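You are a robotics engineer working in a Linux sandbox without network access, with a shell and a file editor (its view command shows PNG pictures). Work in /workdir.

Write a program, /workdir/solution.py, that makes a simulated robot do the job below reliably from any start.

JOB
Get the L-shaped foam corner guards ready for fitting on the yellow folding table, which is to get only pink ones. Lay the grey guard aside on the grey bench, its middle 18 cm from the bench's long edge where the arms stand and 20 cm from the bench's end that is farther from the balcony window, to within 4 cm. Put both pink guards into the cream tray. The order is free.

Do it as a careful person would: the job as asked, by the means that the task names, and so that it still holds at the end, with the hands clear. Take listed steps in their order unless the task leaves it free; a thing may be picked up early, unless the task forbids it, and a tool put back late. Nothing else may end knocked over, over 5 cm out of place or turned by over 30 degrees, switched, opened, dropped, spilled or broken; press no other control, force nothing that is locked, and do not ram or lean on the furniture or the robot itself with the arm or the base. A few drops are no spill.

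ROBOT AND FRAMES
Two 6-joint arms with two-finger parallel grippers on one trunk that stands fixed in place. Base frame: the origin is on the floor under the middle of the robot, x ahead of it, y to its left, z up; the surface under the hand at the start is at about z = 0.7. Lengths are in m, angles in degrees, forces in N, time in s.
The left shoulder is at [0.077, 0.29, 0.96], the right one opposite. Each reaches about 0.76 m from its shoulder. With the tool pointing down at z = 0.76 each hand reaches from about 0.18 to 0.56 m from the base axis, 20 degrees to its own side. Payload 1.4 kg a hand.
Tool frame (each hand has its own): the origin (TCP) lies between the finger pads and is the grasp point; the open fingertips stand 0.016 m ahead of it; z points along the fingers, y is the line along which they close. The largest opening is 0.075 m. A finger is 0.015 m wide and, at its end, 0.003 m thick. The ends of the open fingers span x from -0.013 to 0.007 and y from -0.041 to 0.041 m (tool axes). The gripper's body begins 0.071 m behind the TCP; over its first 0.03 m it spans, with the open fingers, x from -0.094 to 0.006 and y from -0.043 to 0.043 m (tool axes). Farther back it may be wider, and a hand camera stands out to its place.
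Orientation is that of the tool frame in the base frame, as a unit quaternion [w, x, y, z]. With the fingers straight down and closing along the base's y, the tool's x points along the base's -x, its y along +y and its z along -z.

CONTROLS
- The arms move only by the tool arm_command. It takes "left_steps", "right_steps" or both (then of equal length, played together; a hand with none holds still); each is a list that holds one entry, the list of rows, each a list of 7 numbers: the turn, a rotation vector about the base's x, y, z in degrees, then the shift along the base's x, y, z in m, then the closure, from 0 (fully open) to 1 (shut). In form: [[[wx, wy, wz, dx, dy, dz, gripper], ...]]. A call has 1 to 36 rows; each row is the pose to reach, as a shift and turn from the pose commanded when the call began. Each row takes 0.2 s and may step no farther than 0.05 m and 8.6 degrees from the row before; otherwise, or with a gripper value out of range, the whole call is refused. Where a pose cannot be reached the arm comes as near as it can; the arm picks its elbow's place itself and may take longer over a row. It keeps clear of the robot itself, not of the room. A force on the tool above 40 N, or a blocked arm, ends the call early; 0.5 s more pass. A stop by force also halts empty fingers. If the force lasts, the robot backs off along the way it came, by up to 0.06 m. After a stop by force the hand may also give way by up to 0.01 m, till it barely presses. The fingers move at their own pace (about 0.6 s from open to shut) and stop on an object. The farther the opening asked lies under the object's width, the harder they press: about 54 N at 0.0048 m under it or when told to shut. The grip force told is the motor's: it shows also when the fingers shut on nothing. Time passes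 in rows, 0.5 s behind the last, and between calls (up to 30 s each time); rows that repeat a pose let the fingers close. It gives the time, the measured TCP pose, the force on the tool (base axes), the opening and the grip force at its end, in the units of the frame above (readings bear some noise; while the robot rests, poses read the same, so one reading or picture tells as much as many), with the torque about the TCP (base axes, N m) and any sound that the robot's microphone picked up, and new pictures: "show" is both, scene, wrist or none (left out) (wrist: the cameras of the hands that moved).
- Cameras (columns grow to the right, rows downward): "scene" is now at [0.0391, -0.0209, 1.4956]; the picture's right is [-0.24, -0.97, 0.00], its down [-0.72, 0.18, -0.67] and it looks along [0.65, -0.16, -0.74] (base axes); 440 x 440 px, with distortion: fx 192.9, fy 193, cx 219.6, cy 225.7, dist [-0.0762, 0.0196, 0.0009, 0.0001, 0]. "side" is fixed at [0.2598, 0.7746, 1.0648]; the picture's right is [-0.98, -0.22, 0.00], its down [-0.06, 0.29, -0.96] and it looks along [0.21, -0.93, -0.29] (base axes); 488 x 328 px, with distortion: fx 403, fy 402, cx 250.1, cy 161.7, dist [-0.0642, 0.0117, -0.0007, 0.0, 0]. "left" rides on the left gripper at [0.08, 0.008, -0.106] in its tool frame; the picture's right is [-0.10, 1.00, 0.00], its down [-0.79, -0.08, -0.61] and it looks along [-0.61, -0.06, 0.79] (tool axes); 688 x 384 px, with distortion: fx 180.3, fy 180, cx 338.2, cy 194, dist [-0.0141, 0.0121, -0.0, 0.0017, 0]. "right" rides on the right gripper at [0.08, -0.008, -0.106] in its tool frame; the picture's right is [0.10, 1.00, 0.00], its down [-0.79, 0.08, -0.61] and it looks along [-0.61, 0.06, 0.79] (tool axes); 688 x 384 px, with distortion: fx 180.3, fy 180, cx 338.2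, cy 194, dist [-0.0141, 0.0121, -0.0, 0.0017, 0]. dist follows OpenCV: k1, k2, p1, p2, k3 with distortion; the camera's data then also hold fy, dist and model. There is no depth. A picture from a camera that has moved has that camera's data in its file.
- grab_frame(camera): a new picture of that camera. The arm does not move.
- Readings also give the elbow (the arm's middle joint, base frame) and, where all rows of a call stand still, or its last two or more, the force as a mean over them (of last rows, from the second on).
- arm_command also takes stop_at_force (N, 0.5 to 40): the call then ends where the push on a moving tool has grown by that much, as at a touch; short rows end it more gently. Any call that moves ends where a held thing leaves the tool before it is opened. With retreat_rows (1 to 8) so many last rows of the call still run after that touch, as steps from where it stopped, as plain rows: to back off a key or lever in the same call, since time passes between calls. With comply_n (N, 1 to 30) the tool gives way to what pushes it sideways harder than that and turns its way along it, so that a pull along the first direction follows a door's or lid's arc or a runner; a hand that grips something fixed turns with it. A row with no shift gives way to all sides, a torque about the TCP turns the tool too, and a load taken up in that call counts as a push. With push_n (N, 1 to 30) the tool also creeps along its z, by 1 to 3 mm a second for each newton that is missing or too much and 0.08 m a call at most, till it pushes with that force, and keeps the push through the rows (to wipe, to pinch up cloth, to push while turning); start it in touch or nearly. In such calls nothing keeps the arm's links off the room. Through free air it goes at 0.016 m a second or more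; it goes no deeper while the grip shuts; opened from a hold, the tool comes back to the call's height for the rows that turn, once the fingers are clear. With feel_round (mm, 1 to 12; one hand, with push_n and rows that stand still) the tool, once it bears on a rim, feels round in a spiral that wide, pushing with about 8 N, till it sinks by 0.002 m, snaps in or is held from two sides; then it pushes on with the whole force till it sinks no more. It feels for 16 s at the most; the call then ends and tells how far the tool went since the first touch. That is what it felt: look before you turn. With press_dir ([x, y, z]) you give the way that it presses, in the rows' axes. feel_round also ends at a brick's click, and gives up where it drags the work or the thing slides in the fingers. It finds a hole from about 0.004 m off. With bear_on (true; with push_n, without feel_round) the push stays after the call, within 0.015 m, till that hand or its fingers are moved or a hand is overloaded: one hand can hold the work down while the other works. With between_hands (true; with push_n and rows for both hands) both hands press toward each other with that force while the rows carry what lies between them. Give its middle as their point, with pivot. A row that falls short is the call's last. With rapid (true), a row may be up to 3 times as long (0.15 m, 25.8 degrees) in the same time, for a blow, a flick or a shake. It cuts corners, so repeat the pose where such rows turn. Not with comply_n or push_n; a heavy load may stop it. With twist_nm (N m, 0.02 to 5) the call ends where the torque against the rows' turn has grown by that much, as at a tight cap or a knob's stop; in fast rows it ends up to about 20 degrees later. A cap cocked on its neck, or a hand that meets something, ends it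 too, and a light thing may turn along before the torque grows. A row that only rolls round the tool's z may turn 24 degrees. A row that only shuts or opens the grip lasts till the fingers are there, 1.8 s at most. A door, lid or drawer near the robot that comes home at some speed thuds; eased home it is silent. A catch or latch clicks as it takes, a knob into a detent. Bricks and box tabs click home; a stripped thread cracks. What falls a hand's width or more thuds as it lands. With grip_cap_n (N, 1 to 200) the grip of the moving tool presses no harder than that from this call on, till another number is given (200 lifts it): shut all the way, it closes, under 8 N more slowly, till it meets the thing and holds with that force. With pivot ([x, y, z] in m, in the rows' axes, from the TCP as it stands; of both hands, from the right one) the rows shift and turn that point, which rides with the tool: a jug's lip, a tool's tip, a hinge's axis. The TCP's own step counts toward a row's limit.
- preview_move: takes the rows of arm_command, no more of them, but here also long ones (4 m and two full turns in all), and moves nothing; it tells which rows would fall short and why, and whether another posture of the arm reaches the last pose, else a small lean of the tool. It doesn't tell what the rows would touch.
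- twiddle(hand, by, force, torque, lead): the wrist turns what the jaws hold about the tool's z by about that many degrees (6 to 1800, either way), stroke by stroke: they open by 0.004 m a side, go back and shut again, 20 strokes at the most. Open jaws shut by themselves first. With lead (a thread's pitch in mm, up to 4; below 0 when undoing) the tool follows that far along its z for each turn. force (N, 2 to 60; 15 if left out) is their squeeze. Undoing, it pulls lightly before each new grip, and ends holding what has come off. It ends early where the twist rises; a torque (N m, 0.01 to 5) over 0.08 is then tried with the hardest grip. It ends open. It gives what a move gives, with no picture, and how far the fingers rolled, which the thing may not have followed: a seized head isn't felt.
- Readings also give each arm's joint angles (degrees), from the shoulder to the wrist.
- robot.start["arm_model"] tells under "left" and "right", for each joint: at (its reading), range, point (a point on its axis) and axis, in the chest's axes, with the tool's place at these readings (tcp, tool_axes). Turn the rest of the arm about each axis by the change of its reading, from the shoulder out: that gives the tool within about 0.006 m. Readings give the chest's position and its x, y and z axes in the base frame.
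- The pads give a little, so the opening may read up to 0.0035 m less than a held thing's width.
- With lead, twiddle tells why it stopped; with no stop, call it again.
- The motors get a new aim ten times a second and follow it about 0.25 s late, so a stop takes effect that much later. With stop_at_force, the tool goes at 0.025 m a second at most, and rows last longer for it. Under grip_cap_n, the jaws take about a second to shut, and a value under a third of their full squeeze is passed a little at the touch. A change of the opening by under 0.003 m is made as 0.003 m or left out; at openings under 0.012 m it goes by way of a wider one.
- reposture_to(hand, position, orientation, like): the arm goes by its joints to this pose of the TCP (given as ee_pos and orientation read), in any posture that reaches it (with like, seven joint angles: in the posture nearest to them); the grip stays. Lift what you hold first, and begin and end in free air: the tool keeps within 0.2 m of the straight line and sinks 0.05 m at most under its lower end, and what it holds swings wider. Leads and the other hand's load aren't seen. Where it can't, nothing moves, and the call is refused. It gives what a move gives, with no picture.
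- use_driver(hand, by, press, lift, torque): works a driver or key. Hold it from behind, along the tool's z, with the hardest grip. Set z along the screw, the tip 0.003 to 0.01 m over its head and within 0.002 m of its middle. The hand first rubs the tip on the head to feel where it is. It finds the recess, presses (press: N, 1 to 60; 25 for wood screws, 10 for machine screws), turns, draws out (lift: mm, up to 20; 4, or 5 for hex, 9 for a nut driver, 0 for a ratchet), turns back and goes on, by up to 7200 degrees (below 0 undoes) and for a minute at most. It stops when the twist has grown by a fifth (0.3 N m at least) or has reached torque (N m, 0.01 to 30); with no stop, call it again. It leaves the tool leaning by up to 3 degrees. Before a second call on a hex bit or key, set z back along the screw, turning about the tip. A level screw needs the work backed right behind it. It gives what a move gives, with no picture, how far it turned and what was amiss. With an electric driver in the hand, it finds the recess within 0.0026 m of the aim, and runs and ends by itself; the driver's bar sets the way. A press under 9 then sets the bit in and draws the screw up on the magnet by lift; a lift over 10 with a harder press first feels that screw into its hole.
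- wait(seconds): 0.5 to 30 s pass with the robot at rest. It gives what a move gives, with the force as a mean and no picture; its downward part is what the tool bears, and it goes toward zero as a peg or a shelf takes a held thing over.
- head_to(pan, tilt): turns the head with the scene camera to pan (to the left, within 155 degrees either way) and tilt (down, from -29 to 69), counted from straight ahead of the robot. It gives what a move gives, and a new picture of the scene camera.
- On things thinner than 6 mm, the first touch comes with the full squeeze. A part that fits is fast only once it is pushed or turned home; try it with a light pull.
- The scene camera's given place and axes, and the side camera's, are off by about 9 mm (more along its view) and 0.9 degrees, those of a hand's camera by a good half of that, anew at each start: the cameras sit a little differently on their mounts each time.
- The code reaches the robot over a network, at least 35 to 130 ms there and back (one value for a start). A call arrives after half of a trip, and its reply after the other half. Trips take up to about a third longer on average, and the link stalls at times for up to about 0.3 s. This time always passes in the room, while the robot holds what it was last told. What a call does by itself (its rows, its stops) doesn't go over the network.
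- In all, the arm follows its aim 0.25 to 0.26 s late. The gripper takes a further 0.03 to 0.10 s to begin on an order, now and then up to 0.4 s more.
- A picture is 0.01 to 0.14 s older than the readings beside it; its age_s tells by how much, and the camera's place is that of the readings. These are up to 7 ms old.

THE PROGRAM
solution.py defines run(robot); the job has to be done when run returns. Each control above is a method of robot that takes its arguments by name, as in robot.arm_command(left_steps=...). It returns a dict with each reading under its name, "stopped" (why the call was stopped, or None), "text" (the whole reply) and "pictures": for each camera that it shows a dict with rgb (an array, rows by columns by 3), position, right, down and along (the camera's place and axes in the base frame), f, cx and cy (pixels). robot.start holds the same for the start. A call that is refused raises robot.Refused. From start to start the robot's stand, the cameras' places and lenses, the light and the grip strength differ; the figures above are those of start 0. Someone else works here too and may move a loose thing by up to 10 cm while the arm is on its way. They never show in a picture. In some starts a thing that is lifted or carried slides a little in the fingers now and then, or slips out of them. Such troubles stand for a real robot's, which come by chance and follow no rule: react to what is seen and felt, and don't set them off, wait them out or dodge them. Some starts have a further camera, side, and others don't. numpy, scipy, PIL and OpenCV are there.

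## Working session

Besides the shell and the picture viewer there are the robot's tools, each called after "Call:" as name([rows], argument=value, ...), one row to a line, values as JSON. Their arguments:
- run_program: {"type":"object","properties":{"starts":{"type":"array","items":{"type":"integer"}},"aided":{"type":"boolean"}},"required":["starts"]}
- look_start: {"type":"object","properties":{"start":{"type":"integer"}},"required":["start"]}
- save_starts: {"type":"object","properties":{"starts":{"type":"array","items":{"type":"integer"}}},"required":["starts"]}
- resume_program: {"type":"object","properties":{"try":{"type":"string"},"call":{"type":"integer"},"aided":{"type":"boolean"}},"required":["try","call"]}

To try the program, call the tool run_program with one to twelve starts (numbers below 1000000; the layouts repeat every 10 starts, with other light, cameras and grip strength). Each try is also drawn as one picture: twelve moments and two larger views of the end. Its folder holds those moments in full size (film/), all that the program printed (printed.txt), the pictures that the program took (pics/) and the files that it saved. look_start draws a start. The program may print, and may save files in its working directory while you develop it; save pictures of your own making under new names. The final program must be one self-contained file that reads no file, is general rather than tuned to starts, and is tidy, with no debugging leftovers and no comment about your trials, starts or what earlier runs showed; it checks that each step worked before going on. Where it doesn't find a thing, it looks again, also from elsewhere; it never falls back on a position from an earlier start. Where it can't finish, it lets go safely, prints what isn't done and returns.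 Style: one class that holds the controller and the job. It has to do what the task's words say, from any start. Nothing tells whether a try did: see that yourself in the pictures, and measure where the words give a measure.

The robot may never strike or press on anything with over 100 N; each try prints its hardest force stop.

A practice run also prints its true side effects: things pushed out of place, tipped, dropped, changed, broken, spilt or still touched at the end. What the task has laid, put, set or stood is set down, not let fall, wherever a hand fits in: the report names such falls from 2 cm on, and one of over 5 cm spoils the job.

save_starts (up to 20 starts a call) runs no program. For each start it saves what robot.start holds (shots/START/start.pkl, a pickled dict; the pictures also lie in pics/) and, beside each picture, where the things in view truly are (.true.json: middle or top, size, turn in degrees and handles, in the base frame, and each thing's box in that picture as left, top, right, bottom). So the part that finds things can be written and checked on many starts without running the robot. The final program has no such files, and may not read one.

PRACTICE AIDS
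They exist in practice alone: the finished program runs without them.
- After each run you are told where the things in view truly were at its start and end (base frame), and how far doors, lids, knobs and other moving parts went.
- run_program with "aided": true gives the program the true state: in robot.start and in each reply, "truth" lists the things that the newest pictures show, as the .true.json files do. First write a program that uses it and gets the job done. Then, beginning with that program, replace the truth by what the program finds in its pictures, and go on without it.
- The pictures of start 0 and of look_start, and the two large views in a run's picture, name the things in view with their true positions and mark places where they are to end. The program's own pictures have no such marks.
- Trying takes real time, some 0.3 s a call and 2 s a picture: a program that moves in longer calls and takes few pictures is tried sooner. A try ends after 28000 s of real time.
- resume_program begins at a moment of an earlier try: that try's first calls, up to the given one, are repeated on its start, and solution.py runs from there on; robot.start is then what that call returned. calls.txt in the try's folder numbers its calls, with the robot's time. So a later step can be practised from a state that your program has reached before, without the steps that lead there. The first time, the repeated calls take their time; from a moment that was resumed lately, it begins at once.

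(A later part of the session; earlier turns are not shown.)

View /workdir/view/scene.png

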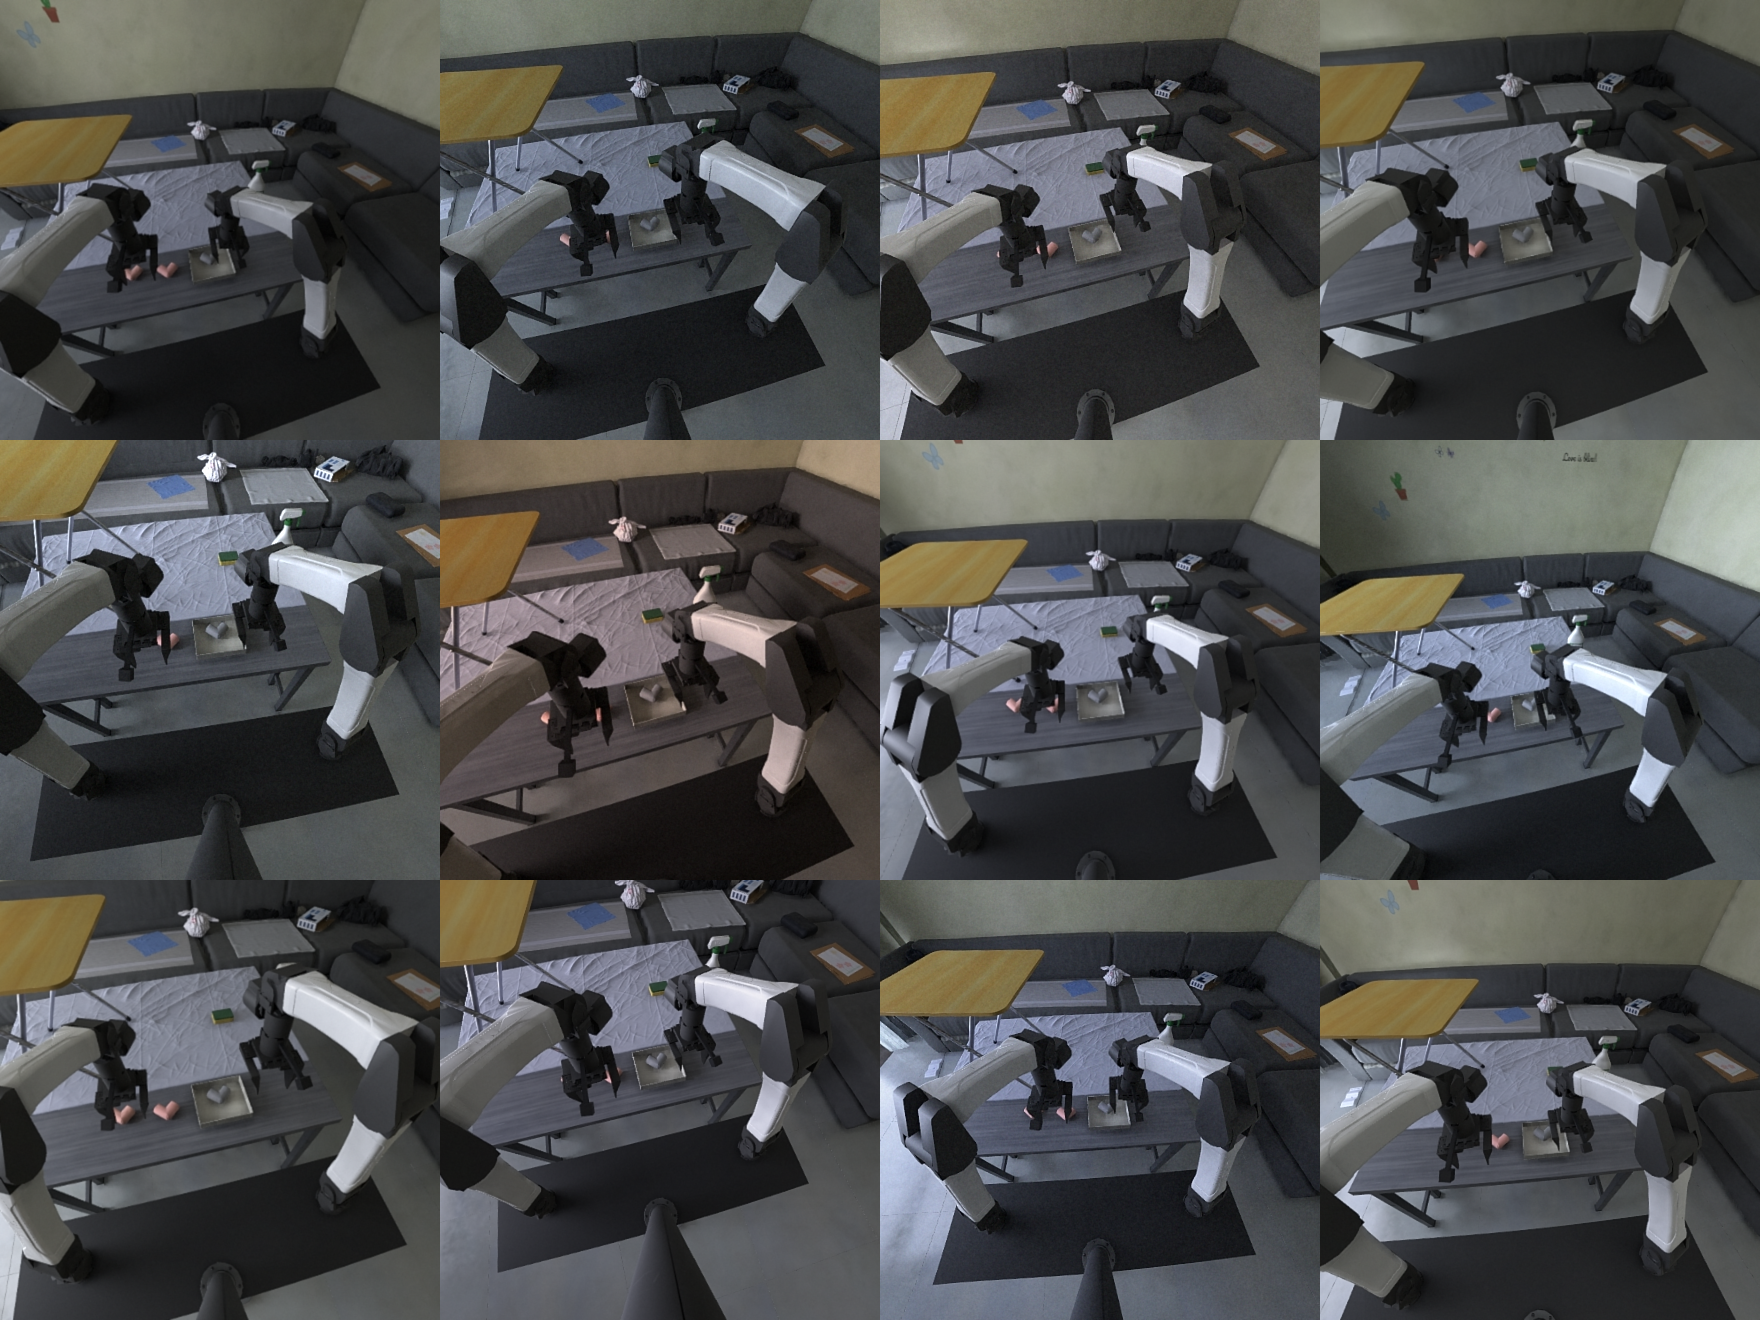

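View /workdir/view/side.png

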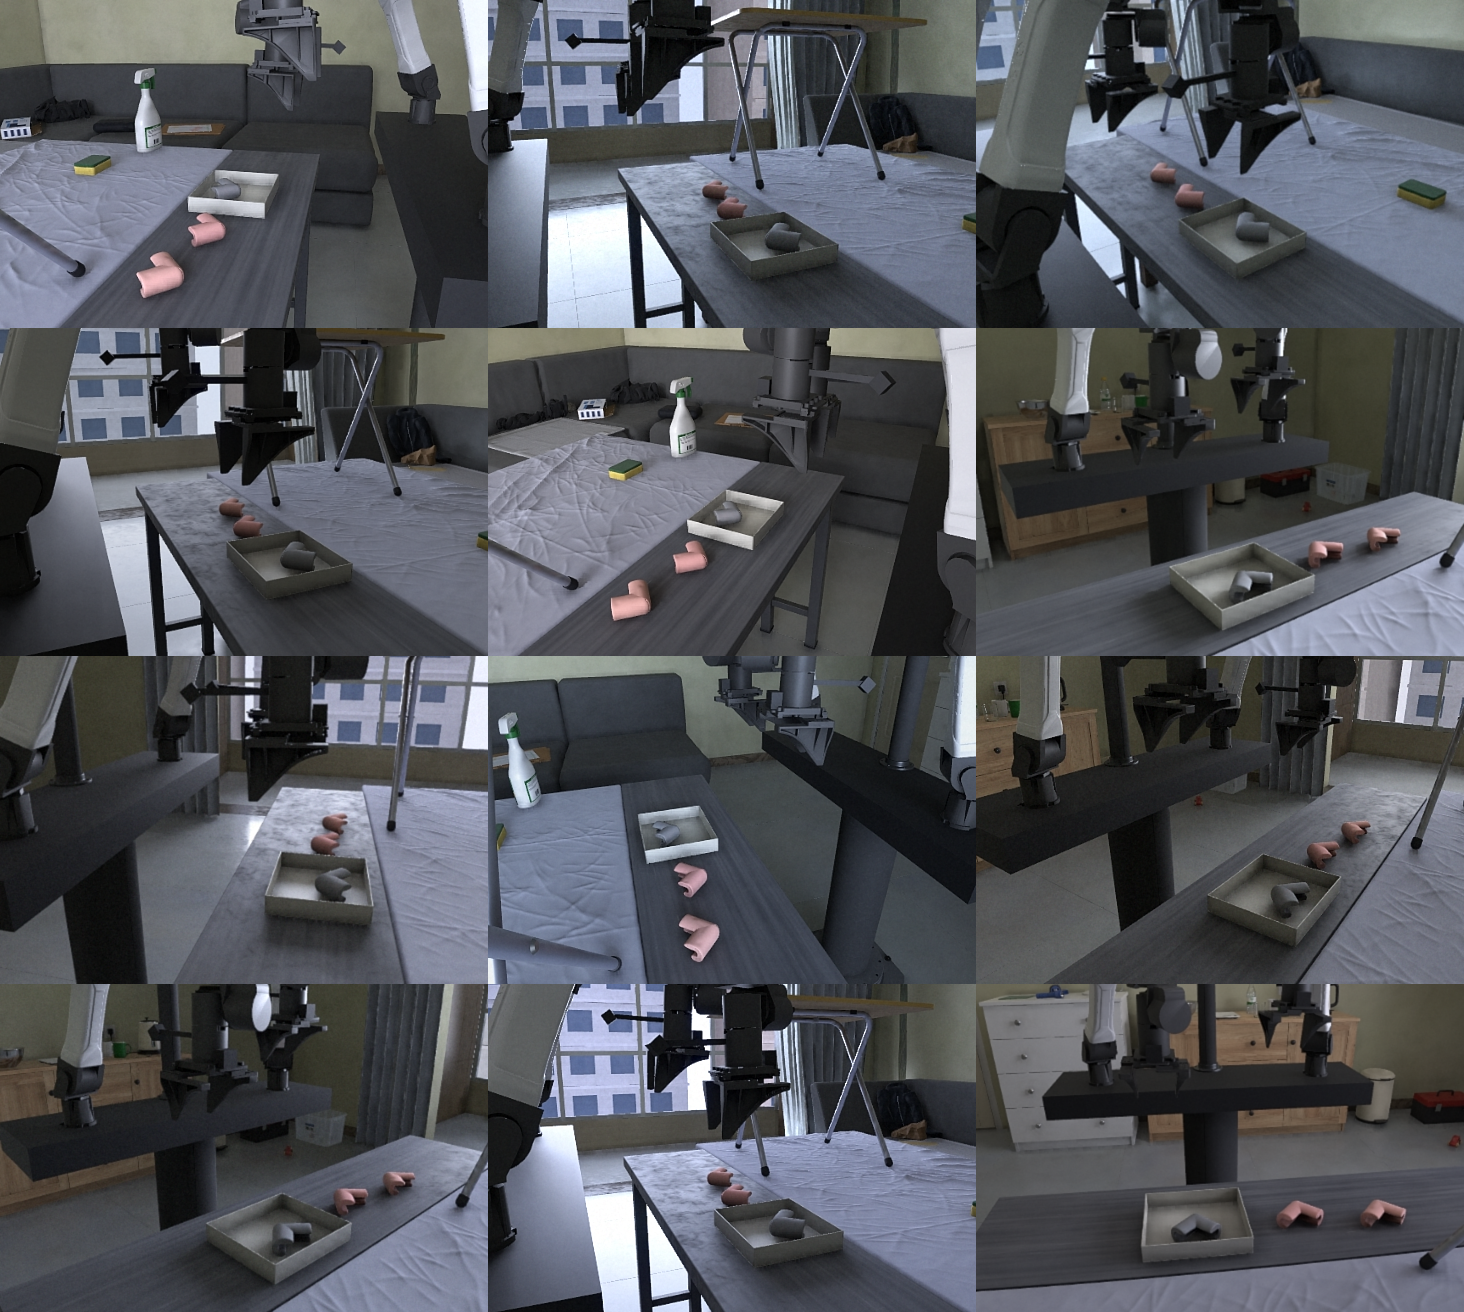

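View /workdir/view/right.png

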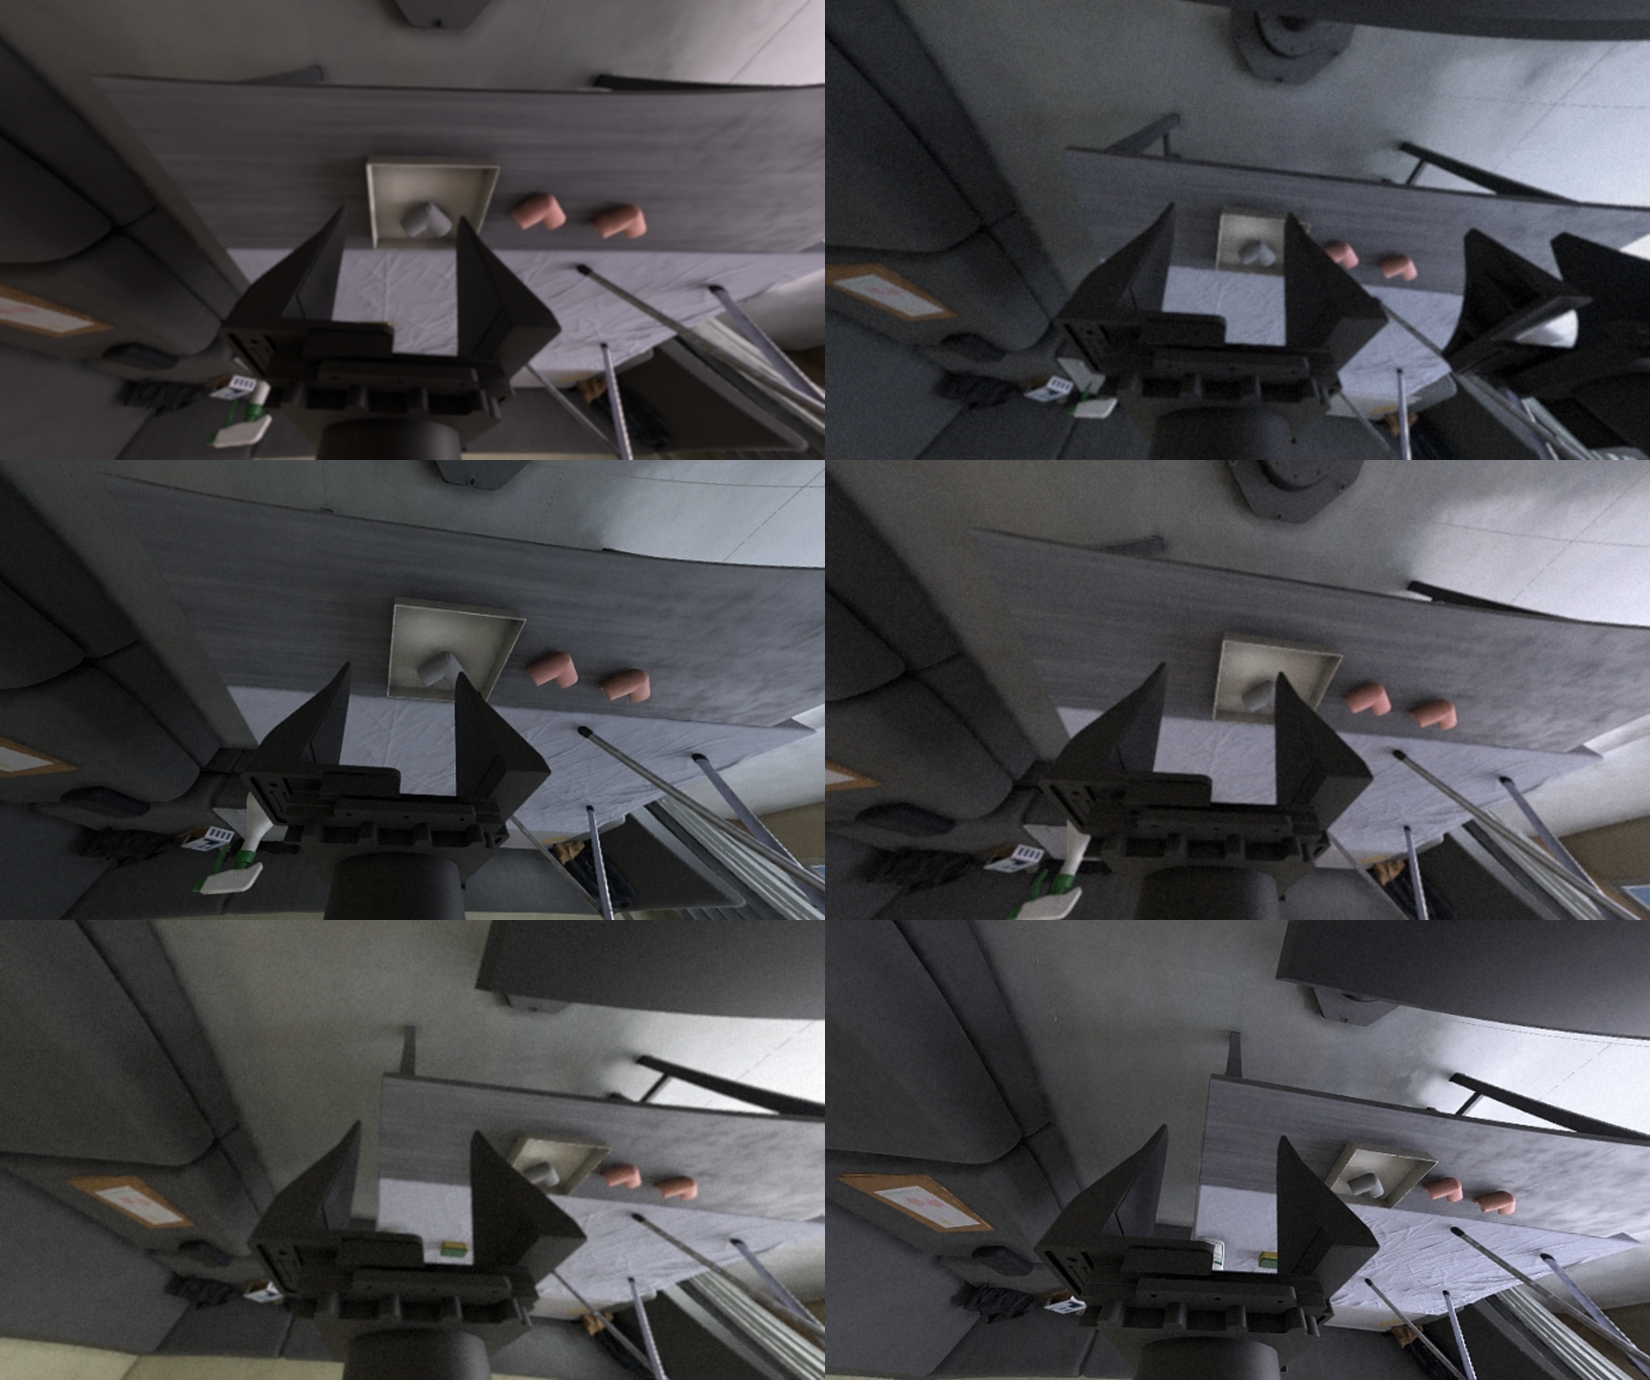

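View /workdir/view/scene12.png

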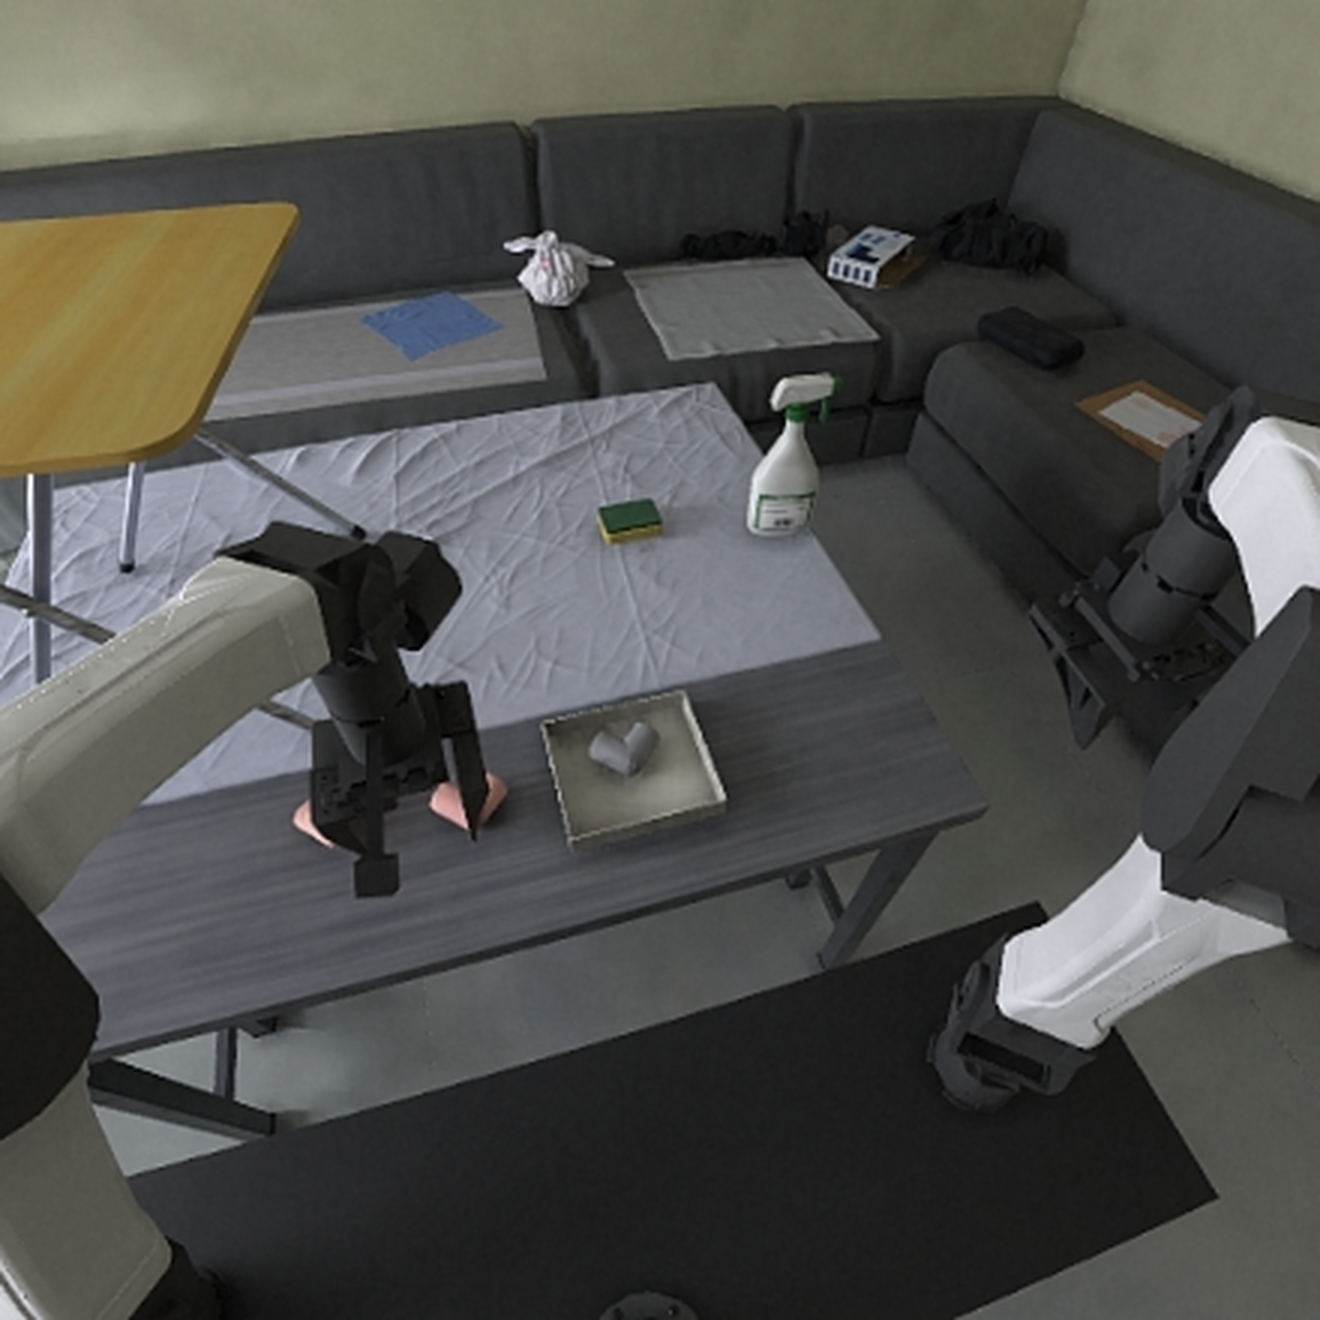

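```bash
cd /workdir; python3 -c "
from PIL import Image
a=Image.open('shots/1/pics/000_scene.png').crop((0,40,220,260)).resize((880,880),Image.LANCZOS)
b=Image.open('shots/1/pics/000_side.png').crop((200,0,488,220)).resize((1152,880),Image.LANCZOS)
S=Image.new('RGB',(2032,880)); S.paste(a,(0,0)); S.paste(b,(880,0)); S.save('view/a.png')
ims=[Image.open('shots/0/pics/000_side.png').crop((120,160,300,310)),Image.open('shots/7/pics/000_side.png').crop((110,140,290,315)),Image.open('shots/11/pics/000_side.png').crop((150,190,450,290)),Image.open('shots/5/pics/000_side.png').crop((180,180,450,310))]
S=Image.new('RGB',(1900,1400))
S.paste(ims[0].resize((900,750),Image.LANCZOS),(0,0));S.paste(ims[1].resize((900,875),Image.LANCZOS),(950,0));S.paste(ims[2].resize((900,300),Image.LANCZOS),(0,900));S.paste(ims[3].resize((945,455),Image.LANCZOS),(950,900)); S.save('view/b.png')
import pickle
for s in range(20):
    d=pickle.load(open(f'shots/{s}/start.pkl','rb'))
    print(s,[(c,p['rgb'].shape[:2],p['f'],p['model'],list(p['dist'])[:2]) for c,p in d['pictures'].items() if c in('scene','left')], d['pictures']['scene']['position'],d['head pan, tilt'])
" | sed 's/np.float64//g'
```

```text
0 [('scene', (440, 440), 192.9, 'radial', [(-0.0762), (0.0196)]), ('left', (384, 688), 180.3, 'radial', [(-0.0141), (0.0121)])] [ 0.0391 -0.0209  1.4956] [-13.8, 47.8]
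1 [('scene', (440, 440), 207.6, 'radial', [(-0.0762), (0.0196)]), ('left', (384, 688), 180.3, 'radial', [(-0.0141), (0.0121)])] [ 0.0308 -0.0167  1.4842] [-12.3, 55.6]
2 [('scene', (440, 440), 208.6, 'radial', [(-0.0762), (0.0196)]), ('left', (384, 688), 180.3, 'radial', [(-0.0141), (0.0121)])] [ 0.0307 -0.0213  1.4855] [-15.5, 54.8]
3 [('scene', (440, 440), 213.8, 'radial', [(-0.0762), (0.0196)]), ('left', (384, 688), 180.3, 'radial', [(-0.0141), (0.0121)])] [ 0.0318 -0.0196  1.4861] [-14.1, 54.4]
4 [('scene', (440, 440), 231.8, 'radial', [(-0.0762), (0.0196)]), ('left', (384, 688), 180.3, 'radial', [(-0.0141), (0.0121)])] [ 0.0228 -0.011   1.4754] [-9.1, 62.5]
5 [('scene', (440, 440), 243.2, 'radial', [(-0.0762), (0.0196)]), ('left', (384, 688), 180.3, 'radial', [(-0.0141), (0.0121)])] [ 0.034  -0.0239  1.49  ] [-16.7, 51.6]
6 [('scene', (440, 440), 201.8, 'radial', [(-0.0762), (0.0196)]), ('left', (384, 688), 180.3, 'radial', [(-0.0141), (0.0121)])] [ 0.0387 -0.0113  1.4927] [-7.6, 49.8]
7 [('scene', (440, 440), 183.2, 'radial', [(-0.0762), (0.0196)]), ('left', (384, 688), 180.3, 'radial', [(-0.0141), (0.0121)])] [ 0.0428 -0.0181  1.5006] [-11.5, 44.7]
8 [('scene', (440, 440), 246.3, 'radial', [(-0.0762), (0.0196)]), ('left', (384, 688), 180.3, 'radial', [(-0.0141), (0.0121)])] [ 0.0269 -0.0174  1.4803] [-13.5, 58.5]
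9 [('scene', (440, 440), 209.9, 'radial', [(-0.0762), (0.0196)]), ('left', (384, 688), 180.3, 'radial', [(-0.0141), (0.0121)])] [ 0.0132 -0.0148  1.4685] [-14.1, 68.5]
10 [('scene', (440, 440), 183.9, 'radial', [(-0.0762), (0.0196)]), ('left', (384, 688), 180.3, 'radial', [(-0.0141), (0.0121)])] [ 0.0302 -0.0046  1.4817] [-3.4, 57.5]
11 [('scene', (440, 440), 206.1, 'radial', [(-0.0762), (0.0196)]), ('left', (384, 688), 180.3, 'radial', [(-0.0141), (0.0121)])] [ 0.0424 -0.008   1.4974] [-5.1, 46.7]
12 [('scene', (440, 440), 240.3, 'radial', [(-0.0762), (0.0196)]), ('left', (384, 688), 180.3, 'radial', [(-0.0141), (0.0121)])] [ 0.0339 -0.0225  1.4894] [-15.7, 52.0]
13 [('scene', (440, 440), 244.8, 'radial', [(-0.0762), (0.0196)]), ('left', (384, 688), 180.3, 'radial', [(-0.0141), (0.0121)])] [ 0.0203 -0.0116  1.4734] [-9.9, 64.2]
14 [('scene', (440, 440), 248.1, 'radial', [(-0.0762), (0.0196)]), ('left', (384, 688), 180.3, 'radial', [(-0.0141), (0.0121)])] [ 0.0217 -0.0116  1.4746] [-9.7, 63.1]
15 [('scene', (440, 440), 230.5, 'radial', [(-0.0762), (0.0196)]), ('left', (384, 688), 180.3, 'radial', [(-0.0141), (0.0121)])] [ 0.0358 -0.0177  1.4902] [-12.2, 51.4]
16 [('scene', (440, 440), 234.9, 'radial', [(-0.0762), (0.0196)]), ('left', (384, 688), 180.3, 'radial', [(-0.0141), (0.0121)])] [ 0.0382 -0.0178  1.4936] [-11.9, 49.2]
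17 [('scene', (440, 440), 236.7, 'radial', [(-0.0762), (0.0196)]), ('left', (384, 688), 180.3, 'radial', [(-0.0141), (0.0121)])] [ 0.0239 -0.0097  1.4762] [-8.0, 61.8]
18 [('scene', (440, 440), 217.2, 'radial', [(-0.0762), (0.0196)]), ('left', (384, 688), 180.3, 'radial', [(-0.0141), (0.0121)])] [ 0.0224 -0.0227  1.4777] [-18.3, 60.7]
19 [('scene', (440, 440), 250.8, 'radial', [(-0.0762), (0.0196)]), ('left', (384, 688), 180.3, 'radial', [(-0.0141), (0.0121)])] [ 0.0243 -0.0175  1.4779] [-14.0, 60.4]
```

View /workdir/view/a.png

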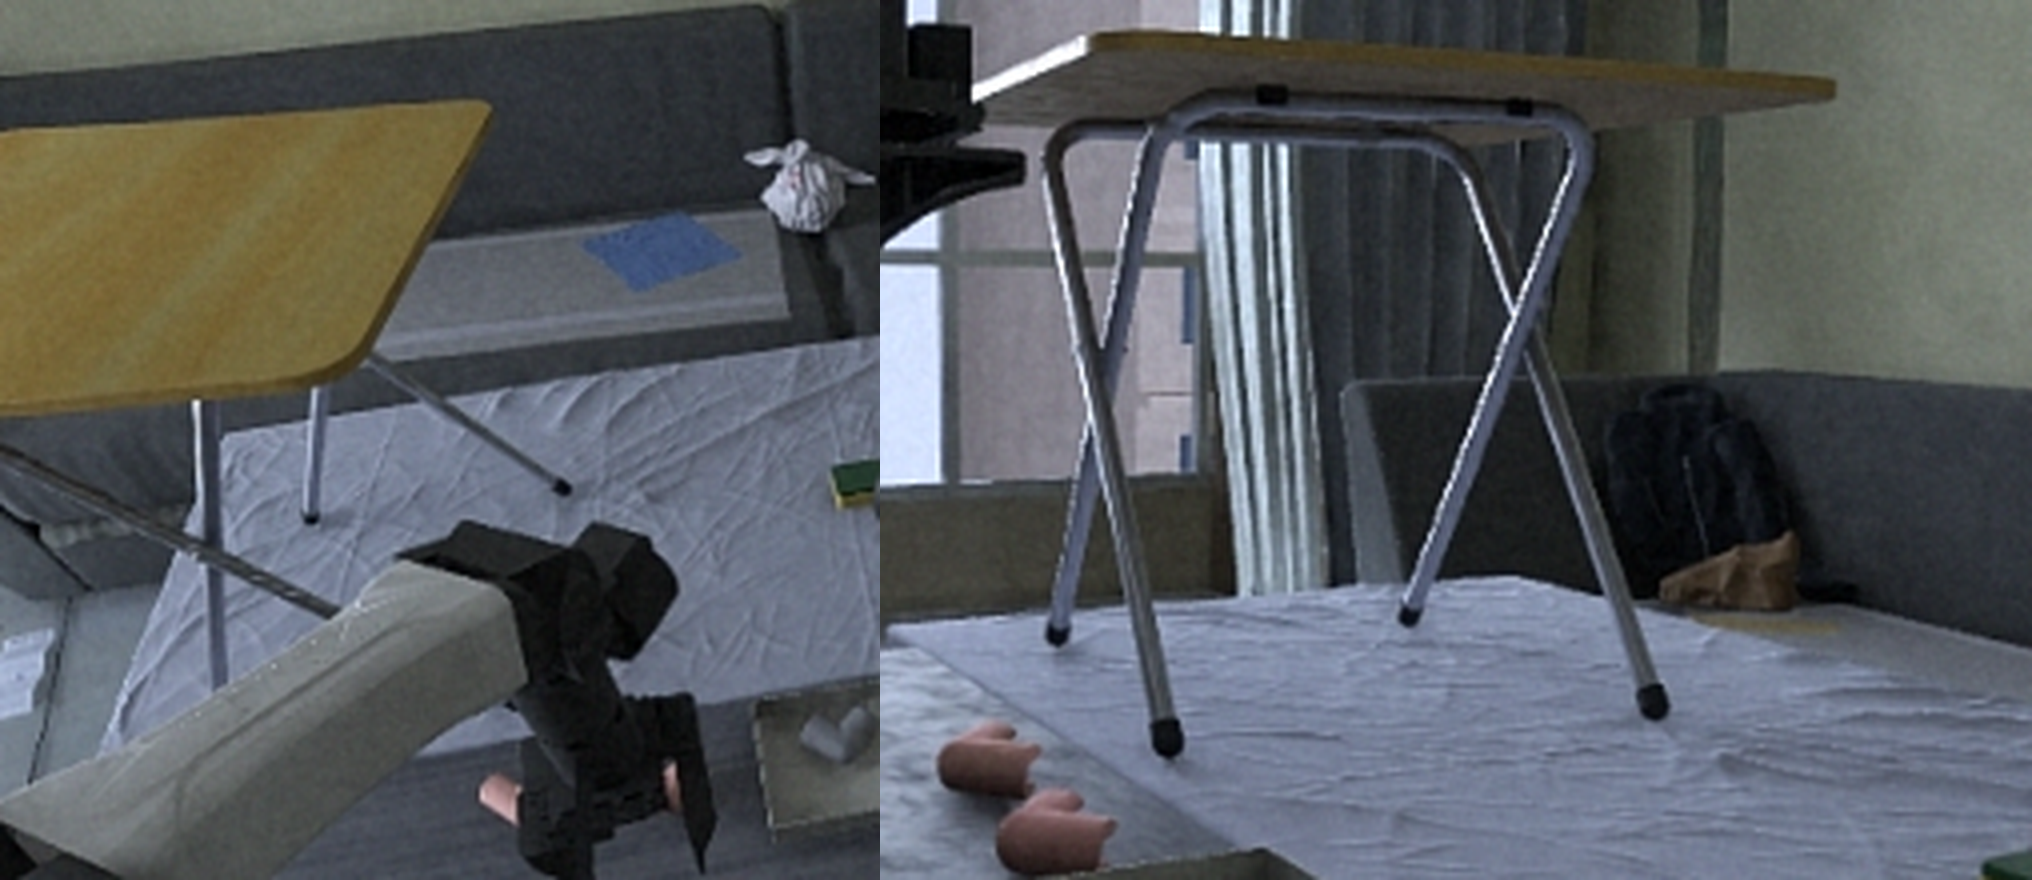

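View /workdir/view/b.png

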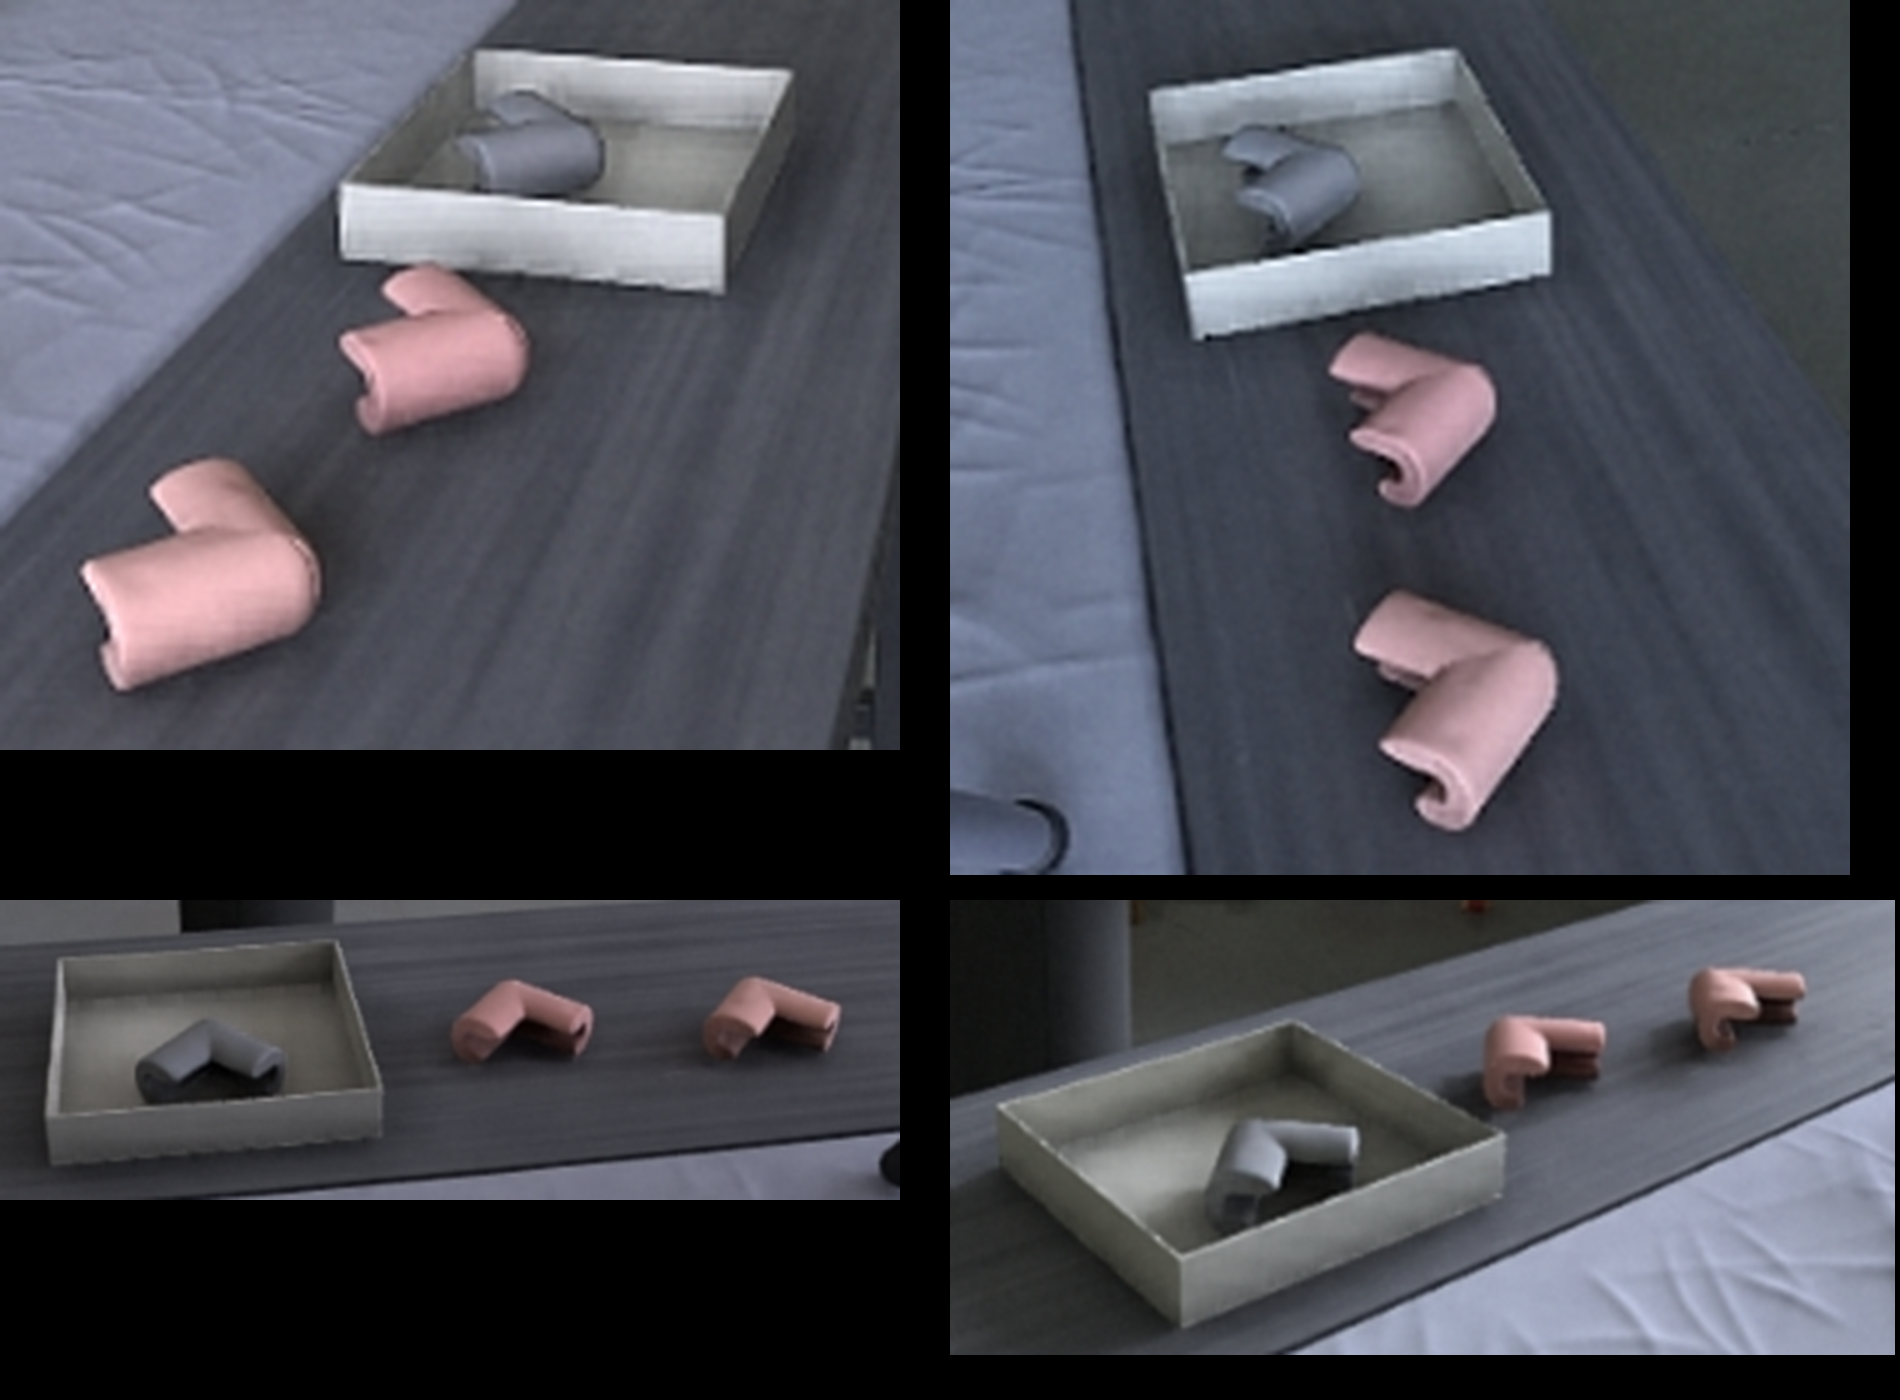

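```bash
cd /workdir; mkdir -p dev; cat > dev/kin.py <<'EOF'
import numpy as np, cv2
from scipy.spatial.transform import Rotation as Rot
def ray(p, uv):
    K=np.array([[p['f'],0,p['cx']],[0,p.get('fy',p['f']),p['cy']],[0,0,1]])
    n=cv2.undistortPoints(np.array(uv,float).reshape(-1,1,2),K,np.array(p['dist'],float)).reshape(-1,2)
    R=np.array([p['right'],p['down'],p['along']]).T
    d=np.c_[n,np.ones(len(n))]@R.T
    return np.array(p['position']),d/np.linalg.norm(d,axis=1,keepdims=True)
def tri(*rs):
    A=np.zeros((3,3));b=np.zeros(3)
    for o,d in rs:
        d=d.ravel();M=np.eye(3)-np.outer(d,d);A+=M;b+=M@o
    return np.linalg.solve(A,b)
def rotm(axis,a):
    x,y,z=axis;K=np.array([[0,-z,y],[z,0,-x],[-y,x,0]])
    return np.eye(3)+np.sin(a)*K+(1-np.cos(a))*K@K
class Arm:
    def __init__(s,st,side):
        m=st['arm_model'][side]; C=np.array(st['chest axes']).T; c=np.array(st['chest position'])
        k=[i for i,r in enumerate(m['range']) if r[1]>r[0]]; s.k=k
        s.at=np.radians(np.array(m['at'])[k]); s.rng=np.radians(np.array(m['range'])[k])
        s.pt=np.array(m['point'])[k]@C.T+c; ax=np.array(m['axis'])[k]@C.T; s.ax=ax/np.linalg.norm(ax,axis=1,keepdims=True)
        s.tcp=C@np.array(m['tcp'])+c; s.R=Rot.from_matrix(C@np.array(m['tool_axes']).T).as_matrix()
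    def fk(s,q):
        R=np.eye(3);t=np.zeros(3);P=[];A=[]
        for i in range(6):
            P.append(R@s.pt[i]+t);A.append(R@s.ax[i])
            r=rotm(s.ax[i],q[i]-s.at[i]); t=t+R@(s.pt[i]-r@s.pt[i]); R=R@r
        return R@s.tcp+t,R@s.R,np.array(P),np.array(A)
    def ik(s,p,R,q=None):
        q=(s.at if q is None else q).copy()
        for it in range(60):
            pp,RR,P,A=s.fk(q)
            e=np.r_[p-pp,0.2*Rot.from_matrix(R@RR.T).as_rotvec()]
            if np.linalg.norm(e)<2e-4: return q
            J=np.r_[np.cross(A,pp-P).T,0.2*A.T]
            dq=np.linalg.solve(J.T@J+1e-4*np.eye(6),J.T@e); dq*=min(1,0.4/np.abs(dq).max())
            q=np.clip(q+dq,s.rng[:,0],s.rng[:,1])
        return None
def tool(yaw,lean,side=0):
    return Rot.from_euler('z',yaw,degrees=True).as_matrix()@Rot.from_euler('x',side,degrees=True).as_matrix()@Rot.from_euler('y',-lean,degrees=True).as_matrix()@np.diag([-1.,1,-1])
EOF
cat > dev/t1.py <<'EOF'
import pickle,sys; sys.path.insert(0,'dev')
from kin import *
np.set_printoptions(precision=3,suppress=True,linewidth=160)
d=pickle.load(open('shots/1/start.pkl','rb'));P=d['pictures']
print('near corner',tri(ray(P['scene'],[355/4,40+362/4]),ray(P['side'],[200+(1095-880)/4,32/4])))
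print('far corner',tri(ray(P['scene'],[487/4,40+103/4]),ray(P['side'],[200+(1833-880)/4,80/4])))
o,v=ray(P['side'],[[200+(1167-880)/4,755/4],[200+(1057-880)/4,645/4],[200+(1655-880)/4,718/4]]); print('feet',o+v*((0.70-o[2])/v[:,2])[:,None])
L=Arm(d,'left');R=Arm(d,'right')
print(L.tcp,L.R)
for name,A,pts in [('L',L,[(0.57,0.26,0.715,-45),(0.57,0.30,0.715,45),(0.55,0.10,0.715,-45),(0.55,0.14,0.715,45),(0.52,-0.05,0.715,-45),(0.56,-0.13,0.715,-45),(0.52,-0.17,0.715,-45),(0.54,-0.22,0.715,-45)]),('R',R,[(0.57,-0.06,0.715,45),(0.57,-0.10,0.715,-45),(0.56,-0.28,0.715,45),(0.56,-0.28,0.715,0),(0.55,0.14,0.715,45),(0.54,0.0,0.715,45)])]:
  for x,y,z,yaw in pts:
    print(name,x,y,yaw)
    for lean in (0,10,20,30,40):
        r=[A.ik(np.array([x,y,z+h]),tool(yaw,lean)) for h in (0,0.08)]
        print('    ',lean,*[None if q is None else np.degrees(q).round(0) for q in r])
EOF
python3 dev/t1.py
```

```text
near corner [0.612 0.22  1.184]
far corner [1.155 0.172 1.177]
feet [[0.716 0.323 0.7  ]
 [0.792 0.711 0.7  ]
 [1.118 0.262 0.7  ]]
[0.316 0.102 0.962] [[-1.     0.005 -0.002]
 [ 0.005  1.    -0.007]
 [ 0.002 -0.007 -1.   ]]
L 0.57 0.26 -45
     0 None None
     10 [  6.  73.  49.  51.  84. -39.] [  6.  66.  44.  62.  84. -39.]
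     20 [  3.  64.  68.  33.  77. -40.] [  3.  56.  64.  45.  77. -40.]
     30 [  1.  59.  81.  18.  70. -40.] [  1.  49.  79.  29.  70. -40.]
     40 [ -1.  56.  92.   3.  62. -39.] [ -1.  45.  91.  15.  62. -39.]
L 0.57 0.3 45
     0 None None
     10 [-1. 72. 50. 50. 97. 43.] [-1. 66. 45. 62. 97. 43.]
     20 [  1.  64.  67.  34. 104.  44.] [  1.  56.  64.  46. 104.  44.]
     30 [  4.  59.  80.  20. 112.  45.] [  4.  50.  78.  32. 112.  45.]
     40 [  6.  56.  90.   6. 120.  44.] [  6.  46.  88.  18. 120.  44.]
L 0.55 0.1 -45
     0 None None
     10 [ 23.  82.  31.  58.  86. -22.] None
     20 [ 22.  67.  62.  33.  82. -22.] [ 22.  59.  58.  44.  82. -22.]
     30 [ 20.  60.  79.  13.  78. -22.] [ 20.  50.  77.  25.  78. -22.]
     40 [ 19.  56.  93.  -6.  73. -21.] [ 19.  45.  92.   6.  73. -21.]
L 0.55 0.14 45
     0 None None
     10 [17. 74. 46. 55. 99. 61.] [17. 68. 41. 67. 99. 61.]
     20 [ 20.  68.  59.  44. 108.  63.] [ 20.  61.  55.  56. 108.  63.]
     30 [ 23.  65.  67.  36. 118.  65.] [ 23.  56.  65.  47. 118.  65.]
     40 [ 26.  63.  74.  28. 127.  66.] [ 26.  54.  72.  39. 127.  66.]
L 0.52 -0.05 -45
     0 None None
     10 None None
     20 None None
     30 [37. 70. 59. 22. 86. -7.] [37. 61. 56. 32. 86. -7.]
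     40 [36. 63. 77. -0. 84. -7.] [36. 53. 77. 11. 84. -7.]
L 0.56 -0.13 -45
     0 None None
     10 None None
     20 None None
     30 None None
     40 None None
L 0.52 -0.17 -45
     0 None None
     10 None None
     20 None None
     30 None None
     40 None None
L 0.54 -0.22 -45
     0 None None
     10 None None
     20 None None
     30 None None
     40 None None
R 0.57 -0.06 45
     0 None None
     10 None None
     20 [ 25.  79.  38.  45.  83. -19.] [ 25.  73.  31.  57.  83. -19.]
     30 [ 24.  67.  64.  20.  79. -19.] [ 24.  58.  62.  31.  79. -19.]
     40 [ 22.  62.  81.   0.  76. -18.] [ 22.  51.  80.  11.  76. -18.]
R 0.57 -0.1 -45
     0 None None
     10 None None
     20 [ 23.  83.  29.  60. 108.  67.] None
     30 [ 26.  76.  45.  49. 118.  68.] [ 26.  69.  40.  61. 118.  68.]
     40 [ 29.  73.  53.  41. 128.  69.] [ 29.  65.  51.  51. 128.  69.]
R 0.56 -0.28 45
     0 [  6.  85.  26.  70.  90. -40.] None
     10 [  3.  69.  56.  47.  83. -41.] [  3.  62.  52.  59.  83. -41.]
     20 [  1.  62.  72.  31.  76. -42.] [  1.  53.  69.  43.  76. -42.]
     30 [ -1.  57.  84.  17.  69. -42.] [ -1.  47.  82.  29.  69. -42.]
     40 [ -4.  54.  94.   3.  61. -41.] [ -4.  43.  93.  15.  61. -41.]
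R 0.56 -0.28 0
     0 None None
     10 [ 2. 70. 56. 45. 90.  2.] [ 2. 62. 52. 56. 90.  2.]
     20 [ 2. 60. 77. 23. 91.  2.] [ 2. 51. 74. 35. 91.  2.]
     30 [ 3. 54. 93.  4. 91.  2.] [ 3. 43. 91. 16. 91.  2.]
     40 [  3.  51. 105. -16.  92.   2.] [  3.  38. 105.  -3.  92.   2.]
R 0.55 0.14 45
     0 None None
     10 None None
     20 None None
     30 None None
     40 None None
R 0.54 0.0 45
     0 None None
     10 None None
     20 [ 32.  79.  37.  45.  85. -13.] [ 32.  74.  29.  57.  85. -13.]
     30 [ 31.  67.  65.  19.  83. -12.] [ 31.  58.  62.  30.  83. -12.]
     40 [ 30.  61.  81.  -2.  80. -12.] [ 30.  51.  81.   9.  80. -12.]
```

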